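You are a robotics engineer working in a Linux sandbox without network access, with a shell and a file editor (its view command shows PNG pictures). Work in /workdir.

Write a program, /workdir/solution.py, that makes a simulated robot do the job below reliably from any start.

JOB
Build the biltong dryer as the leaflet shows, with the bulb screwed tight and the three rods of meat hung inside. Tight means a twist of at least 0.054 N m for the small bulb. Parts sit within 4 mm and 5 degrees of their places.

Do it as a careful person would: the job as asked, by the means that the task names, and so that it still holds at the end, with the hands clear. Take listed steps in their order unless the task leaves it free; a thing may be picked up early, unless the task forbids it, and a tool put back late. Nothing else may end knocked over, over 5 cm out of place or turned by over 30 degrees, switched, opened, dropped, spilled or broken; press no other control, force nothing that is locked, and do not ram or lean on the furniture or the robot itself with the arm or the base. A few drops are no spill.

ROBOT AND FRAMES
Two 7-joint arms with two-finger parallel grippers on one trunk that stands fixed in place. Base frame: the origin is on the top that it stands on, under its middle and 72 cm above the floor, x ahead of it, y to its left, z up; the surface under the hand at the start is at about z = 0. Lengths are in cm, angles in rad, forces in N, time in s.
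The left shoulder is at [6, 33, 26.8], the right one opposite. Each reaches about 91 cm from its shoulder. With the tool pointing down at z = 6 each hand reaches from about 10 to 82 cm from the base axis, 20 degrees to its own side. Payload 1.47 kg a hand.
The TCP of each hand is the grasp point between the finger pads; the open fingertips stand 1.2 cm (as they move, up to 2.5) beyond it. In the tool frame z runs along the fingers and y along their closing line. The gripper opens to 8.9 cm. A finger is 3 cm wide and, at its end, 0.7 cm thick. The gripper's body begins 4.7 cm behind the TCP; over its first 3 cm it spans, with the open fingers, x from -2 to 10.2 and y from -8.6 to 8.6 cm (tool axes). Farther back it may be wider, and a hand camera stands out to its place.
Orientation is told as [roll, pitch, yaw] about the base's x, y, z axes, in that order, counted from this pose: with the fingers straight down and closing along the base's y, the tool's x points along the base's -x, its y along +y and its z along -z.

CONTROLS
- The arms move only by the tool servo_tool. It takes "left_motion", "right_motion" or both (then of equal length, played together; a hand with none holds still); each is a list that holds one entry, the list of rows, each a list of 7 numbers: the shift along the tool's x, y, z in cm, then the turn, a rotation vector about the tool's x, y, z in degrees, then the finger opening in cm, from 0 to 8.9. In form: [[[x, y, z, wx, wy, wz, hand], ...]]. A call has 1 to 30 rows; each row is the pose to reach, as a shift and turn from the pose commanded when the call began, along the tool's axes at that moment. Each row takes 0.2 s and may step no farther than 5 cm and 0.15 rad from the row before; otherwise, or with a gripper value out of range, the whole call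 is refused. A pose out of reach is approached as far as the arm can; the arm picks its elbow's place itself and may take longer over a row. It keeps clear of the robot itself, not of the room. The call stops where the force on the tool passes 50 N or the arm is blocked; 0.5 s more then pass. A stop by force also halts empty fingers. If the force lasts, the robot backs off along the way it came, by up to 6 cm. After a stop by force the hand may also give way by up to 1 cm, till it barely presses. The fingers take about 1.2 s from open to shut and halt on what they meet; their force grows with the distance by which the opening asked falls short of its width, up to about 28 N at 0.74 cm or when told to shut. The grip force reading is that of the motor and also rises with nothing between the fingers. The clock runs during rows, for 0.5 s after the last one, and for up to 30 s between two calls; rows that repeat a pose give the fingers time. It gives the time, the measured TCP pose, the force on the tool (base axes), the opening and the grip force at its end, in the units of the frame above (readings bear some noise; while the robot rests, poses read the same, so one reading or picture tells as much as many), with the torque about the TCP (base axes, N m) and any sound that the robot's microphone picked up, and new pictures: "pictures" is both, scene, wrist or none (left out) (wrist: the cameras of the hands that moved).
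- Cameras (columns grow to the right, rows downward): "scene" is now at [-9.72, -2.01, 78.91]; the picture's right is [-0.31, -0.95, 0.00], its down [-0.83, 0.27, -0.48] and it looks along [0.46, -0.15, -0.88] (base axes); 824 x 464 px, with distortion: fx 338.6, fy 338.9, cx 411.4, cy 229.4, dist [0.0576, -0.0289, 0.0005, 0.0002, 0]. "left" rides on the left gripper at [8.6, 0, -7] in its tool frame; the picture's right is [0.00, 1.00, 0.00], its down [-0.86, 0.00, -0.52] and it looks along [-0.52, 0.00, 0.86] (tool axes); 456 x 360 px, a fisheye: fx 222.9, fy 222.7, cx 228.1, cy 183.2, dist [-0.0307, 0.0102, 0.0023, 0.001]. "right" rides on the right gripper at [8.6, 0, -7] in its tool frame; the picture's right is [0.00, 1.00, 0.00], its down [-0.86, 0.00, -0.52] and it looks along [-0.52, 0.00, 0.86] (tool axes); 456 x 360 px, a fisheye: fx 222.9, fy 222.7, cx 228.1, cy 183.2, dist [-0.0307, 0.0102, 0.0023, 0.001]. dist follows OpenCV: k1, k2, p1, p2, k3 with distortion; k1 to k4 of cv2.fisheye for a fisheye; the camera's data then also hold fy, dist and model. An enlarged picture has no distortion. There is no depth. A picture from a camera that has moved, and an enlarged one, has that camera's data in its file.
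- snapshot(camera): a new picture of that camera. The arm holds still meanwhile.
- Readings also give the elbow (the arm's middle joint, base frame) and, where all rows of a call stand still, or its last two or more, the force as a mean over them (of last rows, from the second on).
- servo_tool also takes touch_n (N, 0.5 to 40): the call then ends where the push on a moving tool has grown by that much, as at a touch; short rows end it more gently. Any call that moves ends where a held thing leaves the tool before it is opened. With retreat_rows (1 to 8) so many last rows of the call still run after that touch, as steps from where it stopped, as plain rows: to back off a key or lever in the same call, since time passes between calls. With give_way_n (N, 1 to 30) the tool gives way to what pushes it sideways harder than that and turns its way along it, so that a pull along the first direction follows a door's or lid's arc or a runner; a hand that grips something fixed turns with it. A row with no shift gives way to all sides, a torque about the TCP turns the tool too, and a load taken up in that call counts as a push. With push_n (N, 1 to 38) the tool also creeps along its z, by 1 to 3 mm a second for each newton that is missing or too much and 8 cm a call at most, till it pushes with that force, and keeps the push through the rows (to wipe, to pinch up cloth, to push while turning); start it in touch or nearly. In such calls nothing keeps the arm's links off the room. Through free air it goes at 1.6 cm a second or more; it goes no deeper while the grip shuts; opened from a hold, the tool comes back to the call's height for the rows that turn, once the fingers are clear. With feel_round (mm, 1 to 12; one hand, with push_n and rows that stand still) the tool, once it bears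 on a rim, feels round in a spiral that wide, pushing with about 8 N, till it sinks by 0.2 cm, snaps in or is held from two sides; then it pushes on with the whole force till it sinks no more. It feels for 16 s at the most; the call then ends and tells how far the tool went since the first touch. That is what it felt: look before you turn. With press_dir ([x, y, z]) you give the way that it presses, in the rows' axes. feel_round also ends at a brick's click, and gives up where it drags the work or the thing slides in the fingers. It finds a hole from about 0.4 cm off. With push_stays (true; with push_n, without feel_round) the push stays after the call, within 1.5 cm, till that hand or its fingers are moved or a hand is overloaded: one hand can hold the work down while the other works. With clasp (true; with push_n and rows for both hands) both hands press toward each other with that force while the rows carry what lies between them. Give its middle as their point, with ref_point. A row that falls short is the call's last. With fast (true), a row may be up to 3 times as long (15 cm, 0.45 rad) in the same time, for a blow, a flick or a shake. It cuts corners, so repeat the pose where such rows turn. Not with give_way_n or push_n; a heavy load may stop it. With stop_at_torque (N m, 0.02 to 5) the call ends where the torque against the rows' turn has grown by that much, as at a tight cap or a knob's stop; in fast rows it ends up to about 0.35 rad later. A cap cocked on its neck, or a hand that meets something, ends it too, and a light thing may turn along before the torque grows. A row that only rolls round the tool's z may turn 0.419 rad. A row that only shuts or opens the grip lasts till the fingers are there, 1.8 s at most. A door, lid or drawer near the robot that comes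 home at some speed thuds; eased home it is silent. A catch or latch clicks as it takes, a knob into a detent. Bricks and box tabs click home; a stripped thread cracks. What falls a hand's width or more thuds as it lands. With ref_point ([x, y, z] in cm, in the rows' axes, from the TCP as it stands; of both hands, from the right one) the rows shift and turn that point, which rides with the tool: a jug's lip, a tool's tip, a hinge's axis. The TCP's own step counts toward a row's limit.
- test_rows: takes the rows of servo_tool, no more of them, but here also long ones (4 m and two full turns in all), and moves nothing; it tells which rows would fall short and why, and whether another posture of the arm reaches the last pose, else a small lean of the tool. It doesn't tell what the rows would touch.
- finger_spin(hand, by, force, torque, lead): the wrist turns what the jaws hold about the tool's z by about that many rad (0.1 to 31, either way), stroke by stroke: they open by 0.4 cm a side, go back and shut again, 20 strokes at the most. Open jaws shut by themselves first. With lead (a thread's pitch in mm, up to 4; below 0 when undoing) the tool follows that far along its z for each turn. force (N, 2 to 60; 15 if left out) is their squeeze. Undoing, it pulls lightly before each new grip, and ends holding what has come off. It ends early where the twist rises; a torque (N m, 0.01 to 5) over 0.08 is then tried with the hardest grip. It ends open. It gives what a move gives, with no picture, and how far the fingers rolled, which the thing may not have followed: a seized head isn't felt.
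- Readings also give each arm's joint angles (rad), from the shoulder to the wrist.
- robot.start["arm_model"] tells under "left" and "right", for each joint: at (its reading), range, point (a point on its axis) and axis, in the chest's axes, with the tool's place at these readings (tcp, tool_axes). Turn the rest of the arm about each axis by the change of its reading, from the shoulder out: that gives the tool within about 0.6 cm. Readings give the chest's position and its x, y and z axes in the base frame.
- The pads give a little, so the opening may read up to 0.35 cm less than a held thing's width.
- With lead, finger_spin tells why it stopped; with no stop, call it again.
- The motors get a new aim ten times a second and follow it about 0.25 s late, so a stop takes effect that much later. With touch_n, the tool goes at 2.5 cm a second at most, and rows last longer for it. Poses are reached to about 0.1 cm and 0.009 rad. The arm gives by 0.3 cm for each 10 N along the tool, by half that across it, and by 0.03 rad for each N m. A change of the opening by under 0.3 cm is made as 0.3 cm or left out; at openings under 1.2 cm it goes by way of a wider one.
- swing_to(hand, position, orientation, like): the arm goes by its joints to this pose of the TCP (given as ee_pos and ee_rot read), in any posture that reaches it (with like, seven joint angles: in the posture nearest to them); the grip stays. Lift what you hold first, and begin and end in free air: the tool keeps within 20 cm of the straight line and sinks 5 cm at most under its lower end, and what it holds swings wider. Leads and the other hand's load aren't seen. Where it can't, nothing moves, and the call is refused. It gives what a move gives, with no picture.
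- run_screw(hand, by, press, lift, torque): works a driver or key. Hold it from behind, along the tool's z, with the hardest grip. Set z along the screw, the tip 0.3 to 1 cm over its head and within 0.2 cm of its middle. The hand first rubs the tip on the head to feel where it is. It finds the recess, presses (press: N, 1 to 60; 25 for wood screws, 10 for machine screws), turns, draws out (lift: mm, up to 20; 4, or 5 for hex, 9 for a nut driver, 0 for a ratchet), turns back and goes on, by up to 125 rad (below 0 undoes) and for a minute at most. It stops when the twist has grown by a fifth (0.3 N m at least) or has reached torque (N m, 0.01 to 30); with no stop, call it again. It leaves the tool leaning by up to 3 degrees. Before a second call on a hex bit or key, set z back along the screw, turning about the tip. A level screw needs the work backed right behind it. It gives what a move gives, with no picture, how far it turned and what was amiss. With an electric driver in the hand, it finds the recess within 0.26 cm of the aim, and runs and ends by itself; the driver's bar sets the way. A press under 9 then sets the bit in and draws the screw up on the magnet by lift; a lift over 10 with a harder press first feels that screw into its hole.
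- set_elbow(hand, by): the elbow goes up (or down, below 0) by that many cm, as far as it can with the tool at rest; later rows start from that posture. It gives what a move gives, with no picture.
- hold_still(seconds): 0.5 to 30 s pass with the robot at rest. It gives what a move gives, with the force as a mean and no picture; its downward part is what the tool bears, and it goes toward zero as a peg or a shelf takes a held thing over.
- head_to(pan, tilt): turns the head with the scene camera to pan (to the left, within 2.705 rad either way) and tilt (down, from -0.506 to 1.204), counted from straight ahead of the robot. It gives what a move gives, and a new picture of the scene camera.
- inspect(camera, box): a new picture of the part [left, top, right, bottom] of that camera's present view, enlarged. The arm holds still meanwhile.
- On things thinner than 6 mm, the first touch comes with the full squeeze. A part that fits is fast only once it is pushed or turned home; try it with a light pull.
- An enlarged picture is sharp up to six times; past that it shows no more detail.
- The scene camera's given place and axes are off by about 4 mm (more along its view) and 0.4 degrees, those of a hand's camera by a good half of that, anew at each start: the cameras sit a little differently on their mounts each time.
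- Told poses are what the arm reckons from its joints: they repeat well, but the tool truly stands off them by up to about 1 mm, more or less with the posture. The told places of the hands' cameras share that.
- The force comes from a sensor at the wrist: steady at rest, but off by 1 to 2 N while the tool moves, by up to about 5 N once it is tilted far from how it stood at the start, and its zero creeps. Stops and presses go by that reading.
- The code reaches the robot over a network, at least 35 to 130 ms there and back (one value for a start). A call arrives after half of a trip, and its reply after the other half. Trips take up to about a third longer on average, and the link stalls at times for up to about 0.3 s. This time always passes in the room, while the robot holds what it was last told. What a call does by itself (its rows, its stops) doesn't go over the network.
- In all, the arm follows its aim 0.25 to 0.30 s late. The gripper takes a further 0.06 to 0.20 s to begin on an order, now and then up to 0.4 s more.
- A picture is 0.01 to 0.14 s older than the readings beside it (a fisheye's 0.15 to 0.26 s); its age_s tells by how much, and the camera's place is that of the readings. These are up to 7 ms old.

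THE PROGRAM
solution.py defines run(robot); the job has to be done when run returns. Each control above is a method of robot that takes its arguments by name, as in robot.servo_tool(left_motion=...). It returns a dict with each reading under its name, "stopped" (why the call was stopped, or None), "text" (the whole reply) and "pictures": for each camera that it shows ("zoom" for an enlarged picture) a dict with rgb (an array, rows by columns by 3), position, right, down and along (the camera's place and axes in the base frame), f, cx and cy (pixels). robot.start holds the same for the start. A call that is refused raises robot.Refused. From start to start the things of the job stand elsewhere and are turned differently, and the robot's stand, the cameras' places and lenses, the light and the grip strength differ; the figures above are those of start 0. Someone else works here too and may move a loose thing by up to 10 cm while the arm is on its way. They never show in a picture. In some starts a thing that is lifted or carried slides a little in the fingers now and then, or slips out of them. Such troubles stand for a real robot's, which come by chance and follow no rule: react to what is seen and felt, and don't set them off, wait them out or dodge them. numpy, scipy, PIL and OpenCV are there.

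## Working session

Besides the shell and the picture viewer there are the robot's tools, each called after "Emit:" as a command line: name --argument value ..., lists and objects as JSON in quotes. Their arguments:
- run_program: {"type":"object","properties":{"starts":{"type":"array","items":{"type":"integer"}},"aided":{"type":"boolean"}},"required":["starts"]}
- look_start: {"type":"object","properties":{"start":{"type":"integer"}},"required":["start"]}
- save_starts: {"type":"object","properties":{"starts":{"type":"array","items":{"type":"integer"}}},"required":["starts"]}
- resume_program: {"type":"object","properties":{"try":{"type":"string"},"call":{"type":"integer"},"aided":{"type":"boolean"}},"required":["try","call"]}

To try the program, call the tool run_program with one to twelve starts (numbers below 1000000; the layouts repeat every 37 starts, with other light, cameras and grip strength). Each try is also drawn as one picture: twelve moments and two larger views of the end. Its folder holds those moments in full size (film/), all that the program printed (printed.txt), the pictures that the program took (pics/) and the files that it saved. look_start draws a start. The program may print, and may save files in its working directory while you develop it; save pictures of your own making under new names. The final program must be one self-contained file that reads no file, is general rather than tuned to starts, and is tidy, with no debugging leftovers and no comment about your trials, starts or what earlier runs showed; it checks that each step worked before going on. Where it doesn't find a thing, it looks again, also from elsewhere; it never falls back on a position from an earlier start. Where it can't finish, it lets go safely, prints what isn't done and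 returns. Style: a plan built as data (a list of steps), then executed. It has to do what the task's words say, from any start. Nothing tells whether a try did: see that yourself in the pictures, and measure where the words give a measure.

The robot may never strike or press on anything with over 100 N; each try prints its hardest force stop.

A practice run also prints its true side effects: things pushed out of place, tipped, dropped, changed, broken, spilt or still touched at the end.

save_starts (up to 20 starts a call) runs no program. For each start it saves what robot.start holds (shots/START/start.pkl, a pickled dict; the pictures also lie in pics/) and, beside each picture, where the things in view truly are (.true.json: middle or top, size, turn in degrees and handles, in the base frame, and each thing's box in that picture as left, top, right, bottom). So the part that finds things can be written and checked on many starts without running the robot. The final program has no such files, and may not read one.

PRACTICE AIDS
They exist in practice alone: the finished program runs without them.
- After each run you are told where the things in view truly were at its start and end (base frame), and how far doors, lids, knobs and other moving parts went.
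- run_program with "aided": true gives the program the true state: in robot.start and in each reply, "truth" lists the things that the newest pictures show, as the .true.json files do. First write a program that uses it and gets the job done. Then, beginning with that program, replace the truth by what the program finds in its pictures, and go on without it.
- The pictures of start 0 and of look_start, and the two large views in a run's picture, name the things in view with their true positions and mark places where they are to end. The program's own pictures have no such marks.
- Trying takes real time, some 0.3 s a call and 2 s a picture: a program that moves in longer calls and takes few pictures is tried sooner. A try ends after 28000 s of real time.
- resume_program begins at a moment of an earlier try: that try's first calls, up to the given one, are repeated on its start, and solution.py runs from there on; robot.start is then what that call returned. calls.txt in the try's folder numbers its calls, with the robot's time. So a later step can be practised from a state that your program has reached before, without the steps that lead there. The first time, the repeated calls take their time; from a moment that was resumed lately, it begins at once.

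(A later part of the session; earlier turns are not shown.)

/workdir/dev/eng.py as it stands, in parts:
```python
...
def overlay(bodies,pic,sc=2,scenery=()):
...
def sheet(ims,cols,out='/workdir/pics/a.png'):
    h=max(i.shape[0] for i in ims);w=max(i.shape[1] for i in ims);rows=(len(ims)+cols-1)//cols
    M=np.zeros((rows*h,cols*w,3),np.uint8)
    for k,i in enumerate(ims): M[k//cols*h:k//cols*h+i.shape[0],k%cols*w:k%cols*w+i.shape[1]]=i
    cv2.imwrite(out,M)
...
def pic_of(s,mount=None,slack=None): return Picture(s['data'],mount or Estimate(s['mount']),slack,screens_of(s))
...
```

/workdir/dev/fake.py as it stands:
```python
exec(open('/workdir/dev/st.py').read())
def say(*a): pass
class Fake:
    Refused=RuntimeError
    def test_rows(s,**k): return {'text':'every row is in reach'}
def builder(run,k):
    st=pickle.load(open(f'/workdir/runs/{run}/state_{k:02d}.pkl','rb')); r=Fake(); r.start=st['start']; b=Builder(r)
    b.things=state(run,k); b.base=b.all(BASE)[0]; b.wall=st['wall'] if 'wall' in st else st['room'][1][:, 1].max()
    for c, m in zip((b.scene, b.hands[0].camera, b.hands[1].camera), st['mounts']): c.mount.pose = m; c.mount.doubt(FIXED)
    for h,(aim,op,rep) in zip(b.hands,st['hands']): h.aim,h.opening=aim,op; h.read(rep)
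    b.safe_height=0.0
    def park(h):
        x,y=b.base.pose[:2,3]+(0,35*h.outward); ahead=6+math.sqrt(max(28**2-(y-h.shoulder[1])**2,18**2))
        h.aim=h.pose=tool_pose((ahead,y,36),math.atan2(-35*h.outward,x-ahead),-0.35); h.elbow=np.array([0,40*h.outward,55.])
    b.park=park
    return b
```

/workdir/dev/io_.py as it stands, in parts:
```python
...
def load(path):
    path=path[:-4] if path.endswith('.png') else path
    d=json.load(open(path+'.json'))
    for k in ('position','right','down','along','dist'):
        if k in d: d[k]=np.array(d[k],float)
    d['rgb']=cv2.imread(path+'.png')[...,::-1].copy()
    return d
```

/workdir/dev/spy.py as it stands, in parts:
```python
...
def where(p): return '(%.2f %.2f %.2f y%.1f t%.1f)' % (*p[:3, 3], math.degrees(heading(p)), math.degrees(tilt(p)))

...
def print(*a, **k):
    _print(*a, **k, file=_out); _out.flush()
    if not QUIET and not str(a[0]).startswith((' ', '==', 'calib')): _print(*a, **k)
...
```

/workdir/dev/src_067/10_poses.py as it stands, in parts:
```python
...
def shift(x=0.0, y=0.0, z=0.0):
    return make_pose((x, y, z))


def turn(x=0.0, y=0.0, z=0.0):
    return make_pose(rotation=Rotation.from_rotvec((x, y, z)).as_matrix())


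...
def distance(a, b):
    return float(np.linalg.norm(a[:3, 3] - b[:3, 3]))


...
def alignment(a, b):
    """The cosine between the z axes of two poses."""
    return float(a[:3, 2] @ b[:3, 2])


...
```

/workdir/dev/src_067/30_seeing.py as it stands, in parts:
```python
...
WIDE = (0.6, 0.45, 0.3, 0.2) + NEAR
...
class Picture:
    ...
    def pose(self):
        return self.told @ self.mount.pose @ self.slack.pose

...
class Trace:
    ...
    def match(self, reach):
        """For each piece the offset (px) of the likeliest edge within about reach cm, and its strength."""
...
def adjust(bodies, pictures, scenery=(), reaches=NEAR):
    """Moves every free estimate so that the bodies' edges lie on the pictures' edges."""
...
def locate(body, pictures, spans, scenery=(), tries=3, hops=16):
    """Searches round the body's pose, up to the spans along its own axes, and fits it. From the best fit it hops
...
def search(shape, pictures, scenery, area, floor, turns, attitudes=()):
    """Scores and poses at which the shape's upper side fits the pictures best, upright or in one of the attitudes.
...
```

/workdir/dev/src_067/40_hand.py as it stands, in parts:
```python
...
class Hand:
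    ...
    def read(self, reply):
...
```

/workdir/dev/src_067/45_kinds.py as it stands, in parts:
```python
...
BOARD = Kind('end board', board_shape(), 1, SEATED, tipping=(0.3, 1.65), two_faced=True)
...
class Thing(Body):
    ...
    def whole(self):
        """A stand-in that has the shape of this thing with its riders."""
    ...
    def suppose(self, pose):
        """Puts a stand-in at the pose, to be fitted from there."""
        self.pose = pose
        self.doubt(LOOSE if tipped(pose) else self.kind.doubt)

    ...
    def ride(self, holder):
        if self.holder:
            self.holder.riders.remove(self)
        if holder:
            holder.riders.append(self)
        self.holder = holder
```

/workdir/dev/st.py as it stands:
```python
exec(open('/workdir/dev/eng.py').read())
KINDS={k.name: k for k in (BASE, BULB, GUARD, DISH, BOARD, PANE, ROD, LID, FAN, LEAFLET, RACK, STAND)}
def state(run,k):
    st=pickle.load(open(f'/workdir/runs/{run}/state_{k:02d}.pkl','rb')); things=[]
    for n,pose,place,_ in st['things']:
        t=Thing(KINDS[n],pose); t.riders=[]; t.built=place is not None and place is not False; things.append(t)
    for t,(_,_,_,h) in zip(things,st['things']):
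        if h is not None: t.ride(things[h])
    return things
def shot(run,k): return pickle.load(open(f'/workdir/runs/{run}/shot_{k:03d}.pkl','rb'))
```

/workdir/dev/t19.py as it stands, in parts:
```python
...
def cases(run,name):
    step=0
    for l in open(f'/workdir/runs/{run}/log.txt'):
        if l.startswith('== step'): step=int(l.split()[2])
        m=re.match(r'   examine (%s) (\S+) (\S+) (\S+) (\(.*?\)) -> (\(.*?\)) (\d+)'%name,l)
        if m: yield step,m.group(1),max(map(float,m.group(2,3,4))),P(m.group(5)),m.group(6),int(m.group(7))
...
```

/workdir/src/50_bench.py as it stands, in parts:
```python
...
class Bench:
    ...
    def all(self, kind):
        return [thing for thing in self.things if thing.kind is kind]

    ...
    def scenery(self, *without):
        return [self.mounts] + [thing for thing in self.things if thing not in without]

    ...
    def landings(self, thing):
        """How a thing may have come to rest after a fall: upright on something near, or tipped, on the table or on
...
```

```bash
cd /workdir && grep -n "== step" runs/068_start152/log.txt; sed -n '/== step 5/,$p' runs/068_start152/log.txt | grep -v "elbow\|no reach\|swing\|swung" | cut -c1-190 | head -150
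```

```text
48:== step 0 screw in the bulb calls 44 cpu 38 [-0.22, -0.339]
74:== step 1 set the guard over the bulb calls 93 cpu 48 [0.176, -0.339]
92:== step 2 set the left dish in its pocket calls 123 cpu 62 [0.079, -0.339]
109:== step 3 set the right dish in its pocket calls 151 cpu 70 [0.239, -0.339]
125:== step 4 stand the right board in its slot calls 176 cpu 80 [0.154, -0.339]
142:== step 5 stand the left board in its slot calls 202 cpu 87 [0.134, -0.339]
== step 5 stand the left board in its slot calls 202 cpu 87 [0.134, -0.339]
  take left (52.66 22.99 15.07 y89.9 t0.0) put (31.24 -1.85 15.45 y-180.0 t0.1)
   examine rack 0.74 (38.46 23.02 -0.02 y-0.1 t0.0) -> (38.47 23.00 -0.04 y-0.0 t0.0) 72
   examine end board 0.87 (52.67 22.99 0.66 y-0.0 t0.0) -> (52.57 22.98 0.68 y0.0 t0.2) 71
   examine end board 0.76 (52.57 22.98 0.68 y0.0 t0.2) -> (52.64 23.10 0.61 y-0.1 t0.4) 74
   near 0.80
   gripped 420.2 [52.65, 23.0, 14.95] F [-0.6, -0.5, -0.2] T [0.07, -0.09, 0.01] w 1.2   
   examine end board 0.87 (52.64 23.10 0.61 y-0.1 t0.4) -> (52.59 23.01 0.68 y0.0 t0.3) 75
   travel stop 422.3 [52.72, 22.99, 30.0] F [-0.8, -0.4, -0.1] T [0.05, -0.13, 0.01] w 0.0 the held thing left the tool; the comman  
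   travel not possible left (31.24 -1.85 19.65 y-180.0 t0.1)
SLIP end board (52.69 23.12 15.61 y-0.2 t0.5) 422.3
stand the left board in its slot: the end board slipped from the fingers
  take left (52.67 23.00 15.00 y-90.1 t0.4) put (31.24 -1.85 15.45 y0.0 t0.1)
   examine end board 0.26 0.24 0.25 (52.64 23.10 0.61 y-0.1 t0.4) -> (52.83 23.23 0.60 y-0.2 t1.0) 76
   failed 430.8 [52.71, 22.99, 23.03] F [-0.7, -0.3, -0.4] T [0.05, -0.11, 0.0] w 3.0   
stand the left board in its slot: the end board was not where it had been
   cand end board 0.13 0.25 (41.45 6.20 2.05 y-80.8 t1.5)
   cand end board 0.12 0.33 (41.51 22.85 1.96 y179.0 t0.7)
   cand end board 0.11 0.34 (43.60 6.62 2.99 y-85.0 t1.8)
   cand end board 0.28 0.28 (70.06 -6.28 1.74 y101.6 t87.5)
   cand end board 0.28 0.29 (70.11 -6.59 0.87 y93.8 t87.5)
   cand end board 0.27 0.29 (69.57 -6.20 1.08 y83.2 t91.0)
   cand end board 0.27 0.29 (70.13 -6.52 0.62 y91.4 t87.0)
   cand end board 0.25 0.44 (38.37 25.17 0.78 y-1.9 t23.4)
   cand end board 0.25 0.28 (70.10 -6.28 2.07 y100.2 t92.1)
   cand end board 0.24 0.31 (39.10 8.60 -0.16 y-92.4 t8.0)
   cand end board 0.24 0.30 (36.29 8.66 0.57 y-91.3 t8.2)
   cand end board 0.24 0.29 (69.59 -6.83 2.80 y100.7 t93.8)
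   cand end board 0.24 0.33 (36.36 8.67 0.59 y89.2 t8.0)
   cand end board 0.24 0.32 (45.52 9.10 1.71 y-81.7 t16.8)
   cand end board 0.24 0.25 (69.84 -6.56 1.26 y101.4 t80.1)
   cand end board 0.23 0.36 (38.68 28.79 2.03 y-178.7 t28.9)
   cand end board 0.23 0.40 (38.99 24.59 0.71 y-175.7 t22.1)
   cand end board 0.23 0.42 (38.33 27.77 0.67 y-1.3 t22.4)
   cand end board 0.23 0.32 (45.48 9.17 1.78 y97.2 t16.1)
   cand end board 0.23 0.34 (39.33 8.74 -0.03 y88.4 t8.3)
   cand end board 0.23 0.36 (38.20 21.23 1.25 y0.9 t25.6)
   cand end board 0.23 0.27 (36.95 8.56 0.86 y88.7 t11.3)
   cand end board 0.23 0.26 (33.90 1.41 4.64 y-85.2 t18.6)
   cand end board 0.23 0.32 (47.71 15.94 4.87 y105.0 t62.3)
   cand end board 0.22 0.44 (52.74 46.12 0.29 y90.7 t31.8)
   cand end board 0.22 0.28 (70.33 -6.38 0.19 y88.8 t76.7)
   cand end board 0.22 0.33 (37.95 27.60 2.11 y-3.8 t32.3)
   examine end board 0.33 0.37 0.50 0.46 0.43 0.42 (38.37 25.17 0.78 y-1.9 t23.4) -> (43.77 22.86 -0.01 y-0.0 t0.6) 86
   examine end board 0.36 0.28 0.26 (52.74 46.12 0.29 y90.7 t31.8) -> (52.58 46.17 0.21 y90.2 t31.9) 89
  take left (43.91 22.84 14.38 y90.0 t0.6) put (31.24 -1.85 15.45 y-180.0 t0.1)
   examine end board 0.50 0.50 0.50 (43.77 22.86 -0.01 y-0.0 t0.6) -> (43.88 22.83 0.54 y-1.1 t0.5) 90
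   examine end board 0.54 (43.88 22.83 0.54 y-1.1 t0.5) -> (43.76 22.87 0.61 y-0.5 t1.2) 92
   near 0.55
   failed 542.7 [43.93, 22.64, 16.05] F [0.8, -0.3, 0.2] T [0.06, -0.12, 0.02] w 3.0 the force on the tool changed by as much  
stand the left board in its slot: the end board was not where it had been
   cand end board 0.16 0.40 (39.14 5.89 14.09 y-85.5 t3.2)
   cand end board 0.15 0.33 (31.73 17.47 13.99 y-178.9 t1.0)
   cand end board 0.11 0.35 (50.54 7.08 -0.15 y-88.0 t1.4)
   cand end board 0.28 0.33 (37.26 20.53 1.39 y0.6 t29.1)
   cand end board 0.28 0.38 (37.87 24.13 1.30 y-178.9 t25.0)
   cand end board 0.27 0.33 (37.64 24.68 1.71 y4.5 t27.0)
   cand end board 0.27 0.36 (37.86 21.86 1.04 y178.3 t25.5)
   cand end board 0.26 0.44 (28.78 22.08 0.88 y-96.6 t90.4)
   cand end board 0.26 0.34 (37.60 26.67 2.06 y-178.4 t30.4)
   cand end board 0.25 0.43 (28.78 22.08 0.87 y-96.6 t90.3)
   cand end board 0.25 0.44 (28.78 22.08 0.87 y-96.5 t90.3)
   cand end board 0.25 0.35 (30.48 21.93 2.83 y-84.1 t93.6)
   cand end board 0.25 0.35 (37.62 27.49 1.40 y-176.1 t27.4)
   cand end board 0.24 0.33 (30.45 22.13 2.56 y-82.9 t90.4)
   cand end board 0.24 0.44 (28.78 22.08 0.85 y-96.5 t90.2)
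   cand end board 0.24 0.40 (38.36 24.48 0.69 y175.1 t23.0)
   cand end board 0.24 0.41 (28.72 22.10 1.65 y-103.3 t90.4)
   cand end board 0.24 0.33 (37.16 23.24 1.08 y-1.3 t29.8)
   cand end board 0.24 0.36 (37.76 27.09 1.58 y3.7 t25.8)
   cand end board 0.23 0.27 (31.42 1.67 0.31 y-90.3 t16.2)
   cand end board 0.23 0.33 (37.43 26.18 2.09 y3.0 t30.0)
   cand end board 0.23 0.25 (31.17 1.67 2.11 y90.4 t25.3)
   cand end board 0.23 0.33 (36.63 8.70 0.68 y-90.9 t8.3)
   cand end board 0.23 0.33 (31.71 8.75 0.54 y-89.6 t8.5)
   cand end board 0.23 0.37 (32.58 8.71 0.58 y90.4 t8.5)
   cand end board 0.22 0.39 (30.67 46.07 0.31 y89.9 t31.7)
   cand end board 0.22 0.34 (29.98 22.10 1.44 y-79.8 t89.5)
   examine end board 0.34 0.33 0.34 0.51 0.29 0.24 0.58 0.25 0.58 0.28 0.23 0.59 0.24 (28.78 22.08 0.88 y-96.6 t90.4) -> (30.55 22.52 -2.61 y-93.8 t79.6) 101
stand the left board in its slot: neither hand can take the end board to its place
   cand end board 0.10 0.39 (42.18 18.89 1.99 y179.3 t1.1)
   cand end board 0.10 0.39 (42.51 20.93 1.89 y178.6 t1.6)
   cand end board 0.09 0.38 (41.40 21.37 2.97 y179.7 t1.3)
   cand end board 0.27 0.43 (28.73 22.65 0.59 y-92.5 t91.0)
   cand end board 0.27 0.41 (38.29 24.52 1.01 y-177.2 t24.5)
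   cand end board 0.26 0.44 (28.72 22.61 0.64 y-93.3 t90.9)
   cand end board 0.26 0.38 (37.98 24.43 1.27 y6.0 t26.0)
   cand end board 0.24 0.42 (28.69 21.98 1.73 y-102.6 t90.9)
   cand end board 0.24 0.42 (28.73 22.64 0.55 y-92.5 t90.7)
   cand end board 0.24 0.39 (38.30 21.22 0.98 y177.2 t24.2)
   cand end board 0.24 0.44 (28.73 22.63 0.59 y-92.9 t90.8)
   cand end board 0.24 0.41 (38.28 17.69 0.98 y177.0 t25.4)
   cand end board 0.23 0.44 (28.73 22.64 0.59 y-92.7 t90.9)
   cand end board 0.23 0.43 (38.36 46.00 0.44 y90.9 t32.0)
   cand end board 0.23 0.33 (28.59 45.79 0.74 y-90.2 t31.6)
   cand end board 0.23 0.40 (30.81 45.90 0.59 y90.0 t31.7)
   cand end board 0.23 0.34 (38.29 21.19 1.00 y-3.3 t24.8)
   cand end board 0.23 0.37 (33.71 45.82 0.71 y-89.8 t31.7)
   cand end board 0.23 0.40 (42.89 22.66 -0.22 y-1.1 t4.8)
   cand end board 0.23 0.33 (37.47 26.91 2.08 y-177.8 t32.0)
   cand end board 0.22 0.48 (28.73 24.07 0.52 y90.6 t91.5)
   cand end board 0.22 0.40 (28.45 23.95 1.97 y107.7 t91.3)
   cand end board 0.22 0.47 (38.40 23.04 0.51 y179.6 t22.9)
   cand end board 0.22 0.37 (38.34 27.69 0.77 y-175.7 t26.1)
   cand end board 0.22 0.31 (31.45 1.68 2.09 y90.4 t23.3)
   cand end board 0.22 0.39 (28.76 23.95 1.67 y99.8 t92.8)
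   cand end board 0.22 0.38 (38.32 20.39 1.04 y-178.1 t17.7)
   examine end board 0.43 0.45 0.48 (38.40 23.04 0.51 y179.6 t22.9) -> (44.15 24.44 0.61 y179.7 t2.5) 110
   examine end board 0.31 0.32 0.41 0.60 0.24 0.44 0.27 0.26 0.29 0.24 0.53 0.17 (28.72 22.61 0.64 y-93.3 t90.9) -> (29.47 22.10 -0.80 y-89.8 t87.4) 113
   examine end board 0.36 0.27 0.28 (38.36 46.00 0.44 y90.9 t32.0) -> (38.17 46.29 -0.08 y90.1 t31.7) 116
   travel not possible right (40.33 -64.11 31.65 y-134.2 t2.9)
   travel not possible right (30.78 -68.35 32.15 y180.0 t11.5)
   cand end board 0.13 0.34 (6.48 -17.99 -0.20 y0.2 t0.5)
   cand end board 0.13 0.31 (6.47 -11.14 0.01 y-0.1 t0.5)
   cand end board 0.13 0.29 (6.44 -15.04 -0.18 y-0.3 t0.3)
stand the left board in its slot: neither hand can take the end board to its place
   cand end board 0.11 0.33 (42.30 21.84 1.79 y177.9 t0.9)
   cand end board 0.11 0.35 (42.00 18.86 1.96 y179.6 t1.4)
   cand end board 0.09 0.33 (39.82 37.77 0.01 y-89.7 t1.1)
   cand end board 0.28 0.45 (28.72 22.64 0.88 y-95.1 t90.8)
   cand end board 0.27 0.41 (38.28 24.40 1.21 y-177.5 t23.5)
   cand end board 0.26 0.33 (38.61 3.84 0.85 y-169.2 t87.6)
   cand end board 0.26 0.45 (28.71 22.64 1.40 y-99.9 t90.7)
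   cand end board 0.26 0.38 (38.29 24.47 1.20 y2.4 t23.4)
   cand end board 0.25 0.29 (22.20 2.55 2.91 y-5.2 t98.4)
   cand end board 0.25 0.33 (38.36 3.72 2.36 y-173.4 t100.0)
   cand end board 0.25 0.41 (38.27 17.59 1.17 y176.9 t24.2)
   cand end board 0.25 0.38 (38.33 27.96 0.87 y-176.0 t26.0)
   cand end board 0.25 0.34 (40.66 3.70 3.54 y-168.7 t99.1)
   cand end board 0.24 0.39 (38.31 21.30 0.96 y177.4 t23.8)
   cand end board 0.24 0.34 (23.22 3.71 1.54 y-12.6 t89.1)
   cand end board 0.24 0.43 (28.70 22.65 1.50 y-100.4 t91.0)
   cand end board 0.24 0.36 (28.00 22.45 2.42 y-94.9 t95.5)
   cand end board 0.24 0.36 (38.31 21.32 0.94 y-2.5 t24.6)
   cand end board 0.24 0.37 (31.84 45.57 1.10 y-90.0 t31.7)
   cand end board 0.24 0.34 (36.14 30.12 0.94 y4.1 t89.6)
   cand end board 0.24 0.45 (28.73 22.64 0.81 y-94.5 t90.6)
   cand end board 0.23 0.35 (31.63 0.63 0.19 y89.7 t25.4)
   cand end board 0.23 0.30 (23.69 2.78 1.77 y-1.4 t93.7)
   cand end board 0.23 0.42 (36.76 45.60 1.04 y90.0 t31.7)
   cand end board 0.23 0.40 (30.50 45.58 1.08 y89.8 t31.6)
   cand end board 0.23 0.40 (38.23 25.96 1.50 y-174.4 t27.4)
   cand end board 0.23 0.38 (38.24 17.89 1.14 y-3.2 t25.6)
   examine end board 0.27 0.27 0.27 (36.76 45.60 1.04 y90.0 t31.7) -> (37.23 37.36 0.73 y90.2 t0.3) 147
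   examine end board 0.32 0.29 0.32 0.39 0.32 0.23 0.63 0.35 0.41 0.32 0.27 0.52 0.16 (28.72 22.64 0.88 y-95.1 t90.8) -> (30.21 21.89 -2.71 y-94.8 t84.5) 150
stand the left board in its slot: neither hand can take the end board to its place
   cand end board 0.11 0.42 (42.36 21.04 1.94 y179.6 t0.2)
   cand end board 0.11 0.29 (21.90 37.33 2.16 y-88.7 t1.3)
   cand end board 0.09 0.25 (25.61 38.27 -0.03 y-99.2 t1.4)
   cand end board 0.29 0.47 (28.73 21.78 0.51 y-92.2 t90.2)
```

View /workdir/runs/068_start152/film.png

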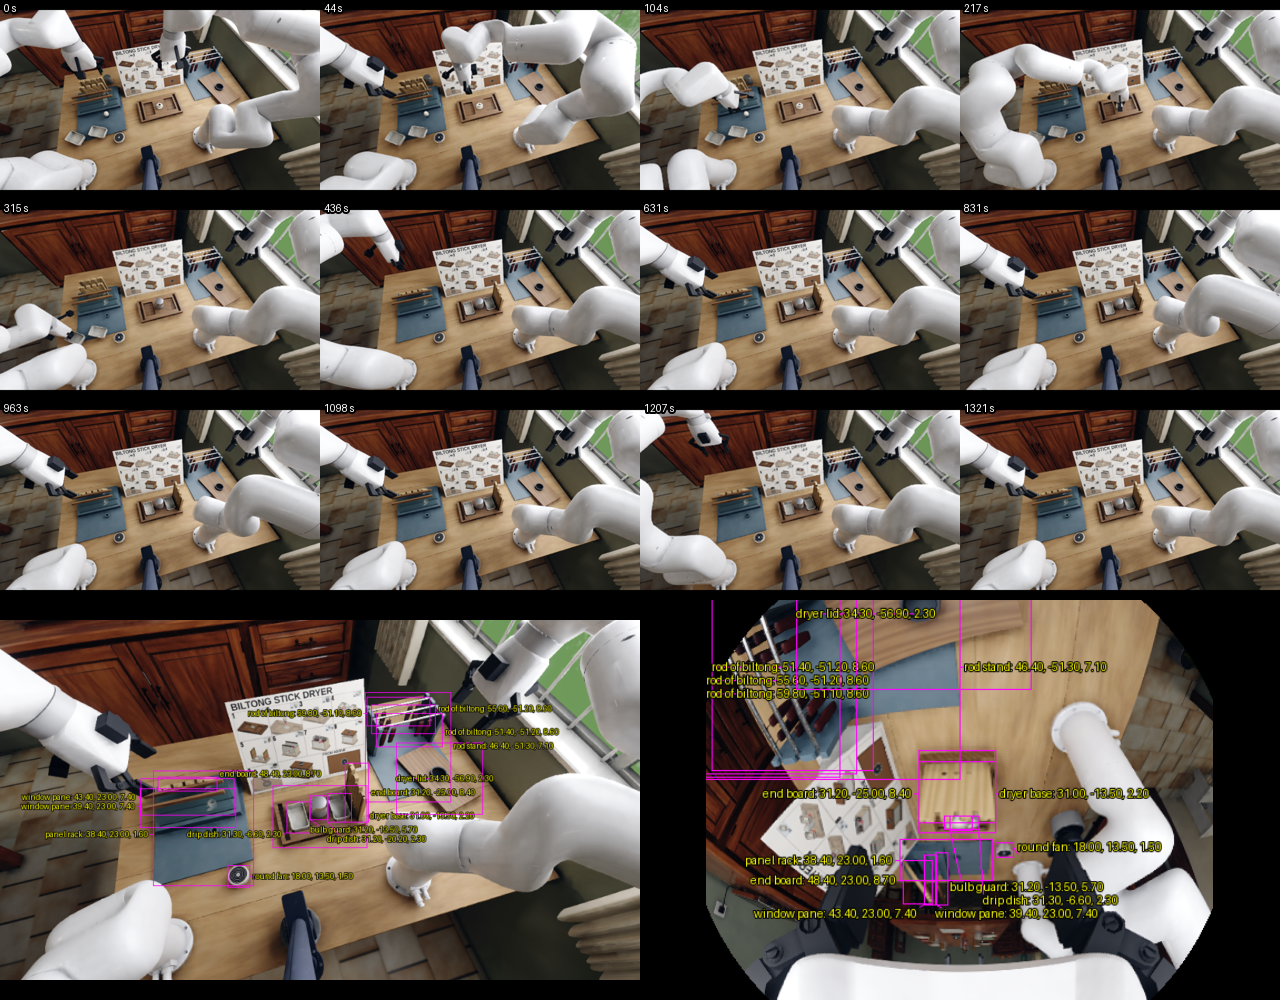

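```bash
cd /workdir && cat dev/io_.py; cat > dev/t80.py <<'EOF'
exec(open('/workdir/dev/fake.py').read())
run='068_start152'
b=builder(run,5)
for k in range(70,90):
    s=shot(run,k); print(k,s['camera'],s['data']['rgb'].shape,np.round(s['data']['position'],1))
pics=[pic_of(shot(run,k)) for k in range(78,84)]
board=[t for t in b.all(BOARD) if not t.built][0]; board.ride(None); board.handled=True
true=shift(48.4,23,8.7)@turn(y=-0.62)@shift(z=-7.4)
s=board.whole(); s.suppose(true); sc=b.scenery(board)
adjust([s],pics,sc,WIDE); print(locate(s,pics,(1,1,0,0,0,0),sc),where(s.pose))
sheet([overlay([s],p,1,sc) for p in pics],3)
EOF
python dev/t80.py
```

```text
import json,cv2,numpy as np,sys
sys.path.insert(0,'/workdir/dev')
def load(path):
    path=path[:-4] if path.endswith('.png') else path
    d=json.load(open(path+'.json'))
    for k in ('position','right','down','along','dist'):
        if k in d: d[k]=np.array(d[k],float)
    d['rgb']=cv2.imread(path+'.png')[...,::-1].copy()
    return d
70 scene (460, 824, 3) [-9.3 -1.9 79.2]
71 left (456, 456, 3) [52.6 14.5 30.2]
72 scene (460, 824, 3) [-9.3 -1.9 79.2]
73 left (360, 456, 3) [52.6 14.5 30.2]
74 left (456, 456, 3) [52.7 14.4 26.5]
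75 left (456, 456, 3) [52.6 14.4 21.9]
76 left (456, 456, 3) [52.8 31.5 30.1]
77 scene (460, 824, 3) [-9.3 -1.9 79.2]
78 left (360, 456, 3) [52.8 31.4 35.1]
79 scene (464, 824, 3) [-9.3 -1.9 79.2]
80 left (360, 456, 3) [67.5 23.1 38.2]
81 left (360, 456, 3) [52.6 37.9 38.3]
82 left (360, 456, 3) [52.6  8.2 38.2]
83 scene (464, 824, 3) [-9.3 -1.9 79.2]
84 left (456, 456, 3) [55.8 24.  38.3]
85 left (456, 456, 3) [40.9 38.8 38.3]
86 scene (460, 824, 3) [-9.3 -1.9 79.2]
87 left (456, 456, 3) [67.7 42.3 38.2]
88 left (456, 456, 3) [52.8 57.1 38.2]
89 scene (460, 824, 3) [-9.3 -1.9 79.2]
0.6549413735343383 (52.88 22.85 2.70 y-0.1 t36.4)
```

View /workdir/pics/a.png

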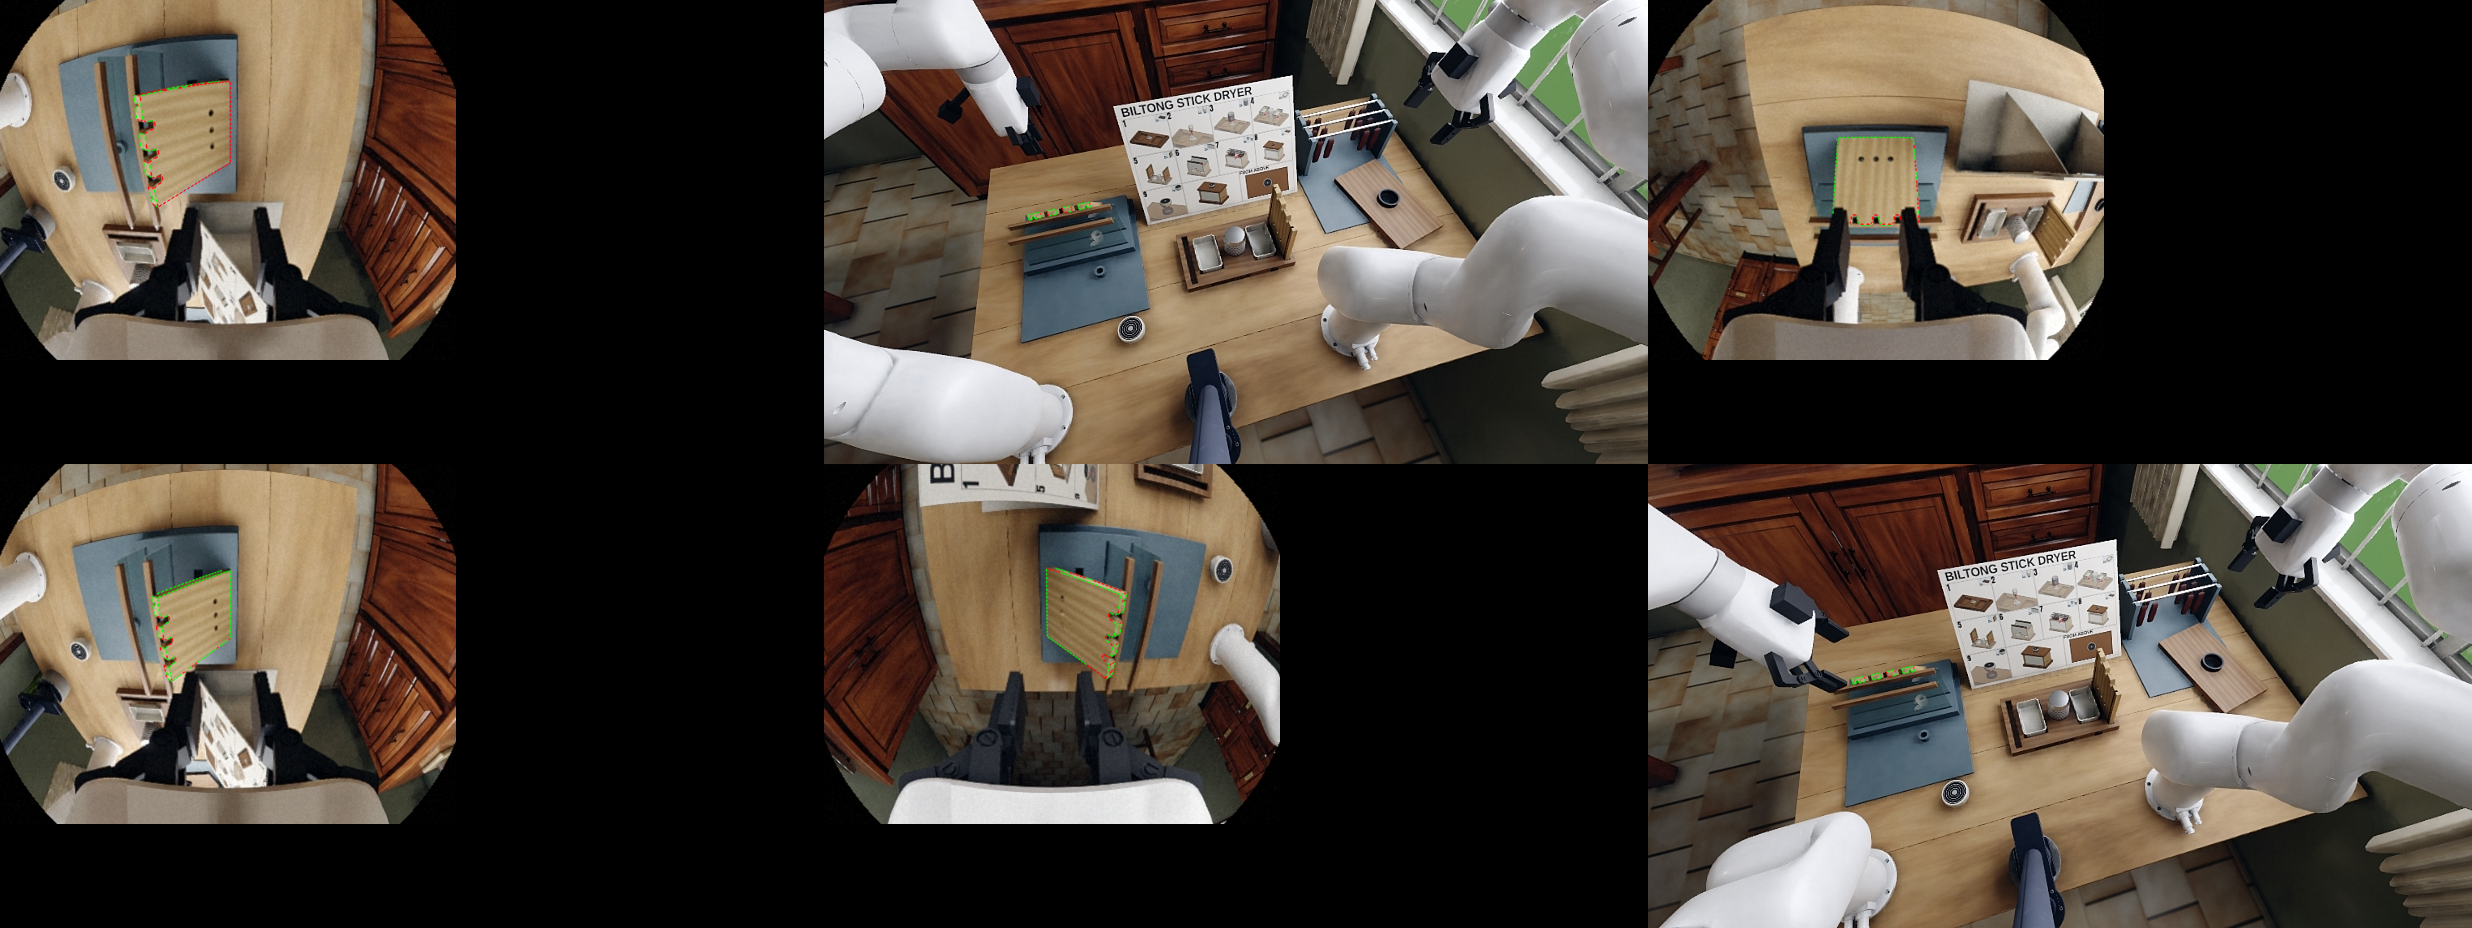

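```bash
cd /workdir && cat > dev/t81.py <<'EOF'
exec(open('/workdir/dev/fake.py').read())
run='068_start152'
b=builder(run,5)
pics=[pic_of(shot(run,k)) for k in range(78,84)]
board=[t for t in b.all(BOARD) if not t.built][0]; board.ride(None); board.handled=True
true=shift(52.88,22.85,2.7)@turn(y=-math.radians(36.4))
x,y=board.pose[:2,3]
L=b.landings(board); print(len(L), sorted(set(np.round([l[2,3] for l in L]))))
t=time.time()
spots=search(board.shape,pics,b.scenery(board),((x-18,x+18),(y-18,y+18)),0,1,L); print(time.time()-t)
spots.sort(key=lambda s:-s[0])
for k,(s,p) in enumerate(spots):
    if distance(p@BOARD.middle,true@BOARD.middle)<2.5: print(k,'%.2f'%s,where(p),'al %.2f'%alignment(p,true))
print(len(spots),['%.2f'%s for s,_ in spots[::20]])
EOF
python dev/t81.py; grep -l "^SLIP" runs/*/log.txt | tr '\n' ' '; du -sh runs; df -h . | tail -1
```

```text
230 [np.float64(0.0), np.float64(1.0), np.float64(2.0), np.float64(3.0), np.float64(4.0), np.float64(5.0), np.float64(6.0)]
52.103909969329834
10 0.23 (47.65 15.79 5.09 y105.9 t62.6) al 0.37
31 0.22 (47.37 15.79 5.09 y-75.5 t62.6) al 0.36
36 0.21 (47.17 15.78 5.13 y102.9 t54.4) al 0.42
41 0.21 (54.26 22.99 3.41 y0.0 t43.0) al 0.99
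52 0.21 (48.22 29.74 5.13 y-108.8 t54.4) al 0.47
56 0.21 (47.70 16.38 5.14 y109.0 t46.3) al 0.53
62 0.20 (47.73 16.01 4.31 y99.9 t52.3) al 0.50
70 0.20 (53.77 21.13 3.34 y-2.9 t34.4) al 1.00
72 0.20 (47.88 29.72 4.29 y-102.8 t43.8) al 0.59
90 0.20 (47.90 16.25 4.29 y102.9 t43.8) al 0.59
93 0.19 (47.42 29.72 5.13 y75.7 t54.4) al 0.43
98 0.19 (47.45 15.76 5.13 y-75.5 t54.4) al 0.44
109 0.19 (47.70 29.47 4.31 y-99.7 t52.3) al 0.49
112 0.19 (53.78 22.19 3.34 y-178.4 t34.4) al 1.00
117 0.19 (47.70 29.56 5.14 y-105.8 t46.3) al 0.51
129 0.19 (47.62 30.19 5.09 y-105.8 t62.6) al 0.37
130 0.19 (47.34 30.19 5.09 y75.7 t62.6) al 0.36
138 0.19 (47.45 29.47 4.31 y81.7 t52.3) al 0.48
168 0.18 (47.24 29.18 4.29 y84.7 t43.8) al 0.54
212 0.18 (47.45 29.58 5.14 y72.6 t46.3) al 0.52
224 0.17 (53.30 22.58 4.25 y178.6 t35.4) al 0.99
229 0.17 (47.48 16.01 4.31 y-81.6 t52.3) al 0.48
267 0.17 (46.72 16.26 4.29 y-81.6 t43.8) al 0.56
314 0.16 (54.80 23.77 1.29 y-2.9 t43.8) al 0.99
412 0.15 (47.46 29.00 4.32 y-99.7 t60.8) al 0.41
431 0.14 (47.52 30.26 4.31 y78.7 t69.3) al 0.33
443 0.13 (55.58 22.79 5.03 y-15.0 t70.9) al 0.82
470 ['0.28', '0.22', '0.21', '0.20', '0.20', '0.19', '0.19', '0.19', '0.18', '0.18', '0.18', '0.18', '0.17', '0.17', '0.17', '0.16', '0.16', '0.16', '0.16', '0.15', '0.15', '0.14', '0.13', '0.11']
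runs/021_start4/log.txt runs/021_start6/log.txt runs/022_start16/log.txt runs/022_start19/log.txt runs/022_start24/log.txt runs/022_start25/log.txt runs/036_start12/log.txt runs/036_start16/log.txt runs/036_start18/log.txt runs/036_start2/log.txt runs/036_start3/log.txt runs/036_start9/log.txt runs/040_start105/log.txt runs/040_start75/log.txt runs/040_start76/log.txt runs/040_start96/log.txt runs/046_start110/log.txt runs/046_start111/log.txt runs/046_start112/log.txt runs/046_start115/log.txt runs/046_start116/log.txt runs/055_start0/log.txt runs/055_start1/log.txt runs/055_start12/log.txt runs/055_start16/log.txt runs/055_start18/log.txt runs/055_start2/log.txt runs/055_start20/log.txt runs/055_start3/log.txt runs/055_start5/log.txt runs/055_start7/log.txt runs/055_start8/log.txt runs/055_start9/log.txt runs/057_start139/log.txt runs/057_start141/log.txt runs/061_start0/log.txt runs/061_start1/log.txt runs/061_start2/log.txt runs/061_start3/log.txt runs/061_start5/log.txt runs/061_start7/log.txt runs/061_start8/log.txt runs/061_start9/log.txt runs/062_start139/log.txt runs/062_start141/log.txt runs/062_start24/log.txt runs/062_start25/log.txt runs/062_start4/log.txt runs/063_start105/log.txt runs/063_start110/log.txt runs/063_start111/log.txt runs/063_start25/log.txt runs/063_start68/log.txt runs/063_start75/log.txt runs/063_start76/log.txt runs/063_start96/log.txt runs/068_start152/log.txt 21G	runs
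/dev/vda        252G   22G   60G  27% /
```

```bash
cd /workdir && cat > dev/cases.py <<'EOF'
import glob,re,pickle,os,json
out=[]
num=r'(-?[\d.]+)'
W=r'\(%s %s %s y%s t%s\)'%((num,)*5)
for log in sorted(glob.glob('/workdir/runs/0[4-6]*/log.txt')):
    run=log.split('/')[-2]; L=open(log).read().split('\n'); step=None
    for i,l in enumerate(L):
        m=re.match(r'== step (\d+)',l)
        if m: step=int(m[1])
        m=re.match(r'SLIP (.*?) '+W,l)
        if not m: continue
        kind=m[1]; at=[float(v) for v in m.groups()[1:]]
        j=next((j for j in range(i+1,len(L)) if L[j].startswith(('SLIP','==')) or L[j].startswith('   cand '+kind)),None)
        if j is None or not L[j].startswith('   cand'): continue
        before=[int(l.split()[-1]) for l in L[:j] if l.startswith('   examine')]
        true=None
        for k in range(j,len(L)):
            if L[k].startswith(('==','SLIP')): break
            if L[k].startswith('   gripped') and not any(x.startswith('   failed') for x in L[k:k+4]):
                true=[float(v) for v in re.findall(W,L[k+1])[-1]]; break
        # first run of wide pictures after the last examine
        n=before[-1]+1; first=None
        while os.path.exists(f'/workdir/runs/{run}/shot_{n:03d}.pkl') and n<before[-1]+12:
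            s=pickle.load(open(f'/workdir/runs/{run}/shot_{n:03d}.pkl','rb'))
            if s['camera']=='scene' and s['data'].get('model')=='radial':
                if first is None: first=n-1
                else: break
            n+=1
        out.append(dict(run=run,step=step,kind=kind,at=at,true=true,pics=[first,n],state=os.path.exists(f'/workdir/runs/{run}/state_{step or 0:02d}.pkl')))
        print(len(out)-1,*out[-1].values())
json.dump(out,open('/workdir/dev/cases.json','w'))
EOF
python dev/cases.py
```

```text
0 040_start105 7 pane [43.75, 22.82, 15.08, 0.4, 0.3] None [121, 126] True
1 040_start76 3 dish [25.84, 47.27, 16.0, -20.7, 0.6] None [65, 70] True
2 046_start110 11 lid [32.77, 2.54, 18.73, 0.8, 0.4] [34.03, -2.36, 15.45, 2.6, 4.2] [180, 185] True
3 046_start111 3 dish [36.0, 33.96, 16.38, 100.4, 5.4] [34.4, 36.32, 0.68, 93.2, 0.3] [54, 59] True
4 046_start115 4 end board [31.37, -24.94, 5.67, -90.0, 0.3] None [69, 74] True
5 046_start116 5 end board [32.97, 7.49, 16.85, 128.5, 0.1] None [80, 85] True
6 055_start0 4 end board [48.68, 22.92, 15.06, 0.1, 0.4] [48.81, 21.41, 3.35, -0.2, 22.2] [24, 29] True
7 055_start0 6 pane [39.87, 22.91, 13.89, -0.1, 0.3] [39.73, 26.19, 2.9, 0.4, 18.4] [62, 67] True
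8 055_start0 7 pane [25.62, -13.49, 20.51, -0.2, 0.3] [27.57, -20.61, 4.47, -45.8, 102.6] [111, 116] True
9 055_start1 4 end board [44.38, 13.02, 18.69, -23.6, 0.3] [46.26, 17.35, 3.13, -11.9, 0.1] [21, 26] True
10 055_start1 5 end board [31.21, -2.12, 14.88, 90.0, 0.1] None [45, 50] True
11 055_start12 4 end board [28.42, -16.91, 18.9, -84.9, 0.1] None [21, 26] True
12 055_start16 4 end board [47.95, 28.09, 18.25, 0.0, 0.1] [48.21, 28.06, 2.64, 0.0, 18.0] [23, 28] True
13 055_start16 5 end board [53.09, 28.13, 16.44, -0.3, 0.5] None [50, 55] True
14 055_start18 6 pane [38.62, 37.55, 20.61, 0.3, 0.1] [34.78, 44.56, 3.34, -0.0, 18.0] [43, 48] True
15 055_start2 4 end board [42.46, 28.0, 17.71, 0.0, 0.2] None [24, 29] True
16 055_start20 4 end board [45.14, 23.47, 18.8, -19.7, 0.3] None [21, 26] True
17 055_start3 4 end board [48.49, 22.96, 15.01, 0.1, 0.2] [48.63, 22.37, 3.26, -0.2, 21.6] [25, 30] True
18 055_start3 5 end board [53.26, 22.85, 17.69, 0.2, 0.6] None [48, 53] True
19 055_start5 4 end board [37.3, -6.65, 18.78, -69.9, 0.2] None [21, 26] True
20 055_start7 6 pane [35.2, 23.13, 14.63, -0.1, 0.4] None [47, 52] True
21 055_start8 4 end board [43.06, 7.46, 18.87, -39.3, 0.2] None [21, 26] True
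22 055_start9 5 end board [31.17, 13.0, 14.91, 90.0, 0.2] None [45, 50] True
23 057_start139 12 fan [17.13, 21.85, 15.83, -0.1, 0.6] [19.05, 26.87, -0.02, 0.0, 0.1] [187, 192] True
24 057_start139 12 fan [19.02, 26.96, 13.23, -0.2, 0.2] [14.81, 28.88, -0.04, 2.3, 0.1] [201, 206] True
25 061_start0 1 guard [23.73, 3.41, 7.7, 0.4, 0.2] [19.12, 11.52, 2.56, 1.4, 90.8] [20, 25] True
26 061_start0 2 dish [22.86, 27.72, 14.31, -74.0, 7.1] [21.98, 34.09, 0.86, -81.7, 10.1] [46, 51] True
27 061_start0 3 dish [39.08, 8.11, 18.4, 30.4, 2.5] [23.56, 3.16, 0.11, 1.0, 0.3] [69, 74] True
28 061_start0 4 end board [41.82, 4.37, 18.74, -42.5, 0.2] [34.6, 11.73, 1.81, 46.3, 85.9] [99, 104] True
29 061_start0 5 end board [34.29, 5.24, 18.74, 69.4, 0.2] None [126, 131] True
30 061_start1 1 guard [54.42, 15.29, 19.81, -9.0, 0.8] [64.92, 28.04, 2.65, -12.7, 90.1] [20, 25] True
31 061_start1 2 dish [29.02, 4.05, 8.75, 1.1, 0.1] [29.68, 5.66, 0.01, -3.6, 0.7] [46, 51] True
32 061_start1 3 dish [31.27, 32.97, 18.46, -107.6, 4.8] [33.12, 34.73, 0.78, -97.1, 0.4] [72, 77] True
33 061_start1 4 end board [31.15, -25.15, 14.88, -89.9, 0.1] None [99, 104] True
34 061_start2 1 guard [37.57, 15.28, 20.0, -23.3, 0.3] None [20, 25] True
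35 061_start2 2 dish [26.23, 37.31, 14.59, -13.9, 0.4] [26.56, 43.94, 0.62, -20.9, 6.0] [79, 84] True
36 061_start2 3 dish [28.94, -6.97, 14.59, 13.7, 0.2] [28.35, 8.38, 0.12, 0.6, 0.1] [102, 107] True
37 061_start2 4 end board [26.28, -20.01, 19.56, -89.7, 0.2] None [135, 140] True
38 061_start3 1 guard [23.22, -1.43, 8.73, -0.1, 0.3] [29.41, 12.34, 7.23, 33.1, 178.5] [20, 25] True
39 061_start3 2 dish [26.2, 20.12, 8.73, 0.2, 0.2] [28.0, 23.89, 0.76, -2.5, 0.6] [50, 55] True
40 061_start3 3 dish [32.72, -8.86, 12.86, -1.4, 1.2] [38.36, 5.78, 3.04, -162.7, 170.9] [73, 78] True
41 061_start3 4 end board [42.39, 6.78, 18.74, -37.9, 0.1] None [104, 109] True
42 061_start5 1 guard [29.52, 9.84, 8.04, -14.9, 0.5] [30.33, 13.56, 0.43, -15.0, 12.6] [20, 25] True
43 061_start5 2 dish [25.88, 10.18, 6.12, 36.4, 3.2] [21.23, 15.9, 0.67, 61.3, 7.6] [46, 51] True
44 061_start5 3 dish [31.96, 13.81, 16.31, 10.6, 2.3] [34.36, 18.46, 2.16, 13.2, 16.2] [72, 77] True
45 061_start5 4 end board [44.35, 16.91, 18.76, -24.7, 0.1] None [96, 101] True
46 061_start7 1 guard [26.46, 0.1, 8.46, -8.3, 0.1] [24.62, 8.59, 0.52, -15.0, 12.6] [20, 25] True
47 061_start7 3 dish [27.08, 32.78, 18.49, 10.9, 5.1] [26.94, 36.46, 0.77, 14.4, 0.2] [60, 65] True
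48 061_start7 6 pane [37.8, 9.23, 20.73, 0.1, 0.4] None [109, 114] True
49 061_start7 7 pane [31.07, -3.43, 21.02, -0.1, 0.2] [39.56, 2.8, 1.97, -9.5, 26.6] [189, 194] True
50 061_start7 11 lid [27.6, -19.25, 20.0, 165.7, 0.2] [27.97, -25.34, 15.45, 149.6, 4.5] [234, 239] True
51 061_start7 12 fan [26.31, -13.5, 22.66, 15.0, 0.2] [16.09, -5.69, 3.05, 56.2, 175.6] [260, 265] True
52 061_start8 1 guard [29.92, 7.06, 7.65, -13.7, 0.4] [30.14, 9.45, 2.62, -18.7, 90.4] [20, 25] True
53 061_start8 2 dish [32.84, 4.36, 14.54, -5.2, 1.6] [31.46, 12.12, 0.72, 5.5, 1.6] [46, 51] True
54 061_start8 3 dish [36.41, 20.68, 18.81, -35.2, 0.5] [28.25, 28.12, 3.38, 179.7, 177.4] [72, 77] True
55 061_start8 4 end board [40.92, -0.05, 18.71, -53.3, 0.2] None [106, 111] True
56 061_start9 1 guard [29.59, 19.11, 7.94, -15.1, 0.5] [30.72, 24.13, 0.33, -14.3, 9.6] [20, 25] True
57 061_start9 2 dish [31.18, 8.33, 6.64, -0.1, 0.1] [31.35, 19.12, 0.05, -1.4, 0.2] [49, 54] True
58 061_start9 3 dish [31.27, -5.29, 18.63, -180.0, 0.2] [45.49, -23.31, 0.53, 120.6, 5.4] [78, 83] True
59 061_start9 5 end board [39.78, 17.73, 18.77, 62.2, 0.3] [40.53, 18.92, 0.38, 45.0, 38.8] [120, 125] True
60 061_start9 11 lid [36.96, -22.44, 20.61, -3.8, 1.0] [35.42, -28.38, 0.69, -4.7, 0.3] [168, 173] True
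61 061_start9 12 fan [35.62, 7.82, 22.29, -80.8, 1.5] [37.92, 19.62, 2.76, -30.1, 177.8] [191, 196] True
62 062_start139 3 dish [28.38, 27.78, 10.72, -82.4, 0.7] [28.82, 29.8, 0.63, -72.8, 0.8] [54, 59] True
63 062_start139 6 pane [39.13, 23.23, 14.93, -0.4, 1.2] [37.78, 22.97, 3.05, 0.1, 99.0] [102, 107] True
64 062_start139 6 pane [36.02, 0.12, 31.78, -90.0, 0.3] None [130, 135] True
65 062_start25 2 dish [31.15, 3.57, 8.62, 179.5, 0.2] None [47, 52] True
66 062_start4 2 dish [30.58, 4.9, 8.67, 7.4, 0.6] [29.25, 11.79, 0.76, 12.1, 0.6] [44, 49] True
67 063_start105 3 dish [22.74, 38.24, 10.45, 39.1, 10.5] [24.9, 36.16, 0.59, 29.5, 0.3] [72, 77] True
68 063_start68 5 end board [31.19, -1.75, 16.58, 90.2, 0.4] [33.47, -0.62, 2.43, 83.4, 0.1] [79, 84] True
69 063_start75 7 pane [43.51, 23.25, 16.19, -0.2, 0.8] [40.89, 23.97, 3.34, -8.0, 92.3] [100, 105] True
70 063_start75 7 pane [39.34, 21.71, 12.29, -36.4, 86.0] [39.1, 22.54, 3.4, -13.9, 88.7] [113, 118] True
71 063_start76 1 guard [56.78, 26.64, 15.08, -0.0, 1.1] None [33, 38] True
72 063_start96 1 guard [6.12, 19.97, 9.82, 0.1, 0.2] None [33, 38] True
73 068_start152 5 end board [52.69, 23.12, 15.61, -0.2, 0.5] None [78, 83] True
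```

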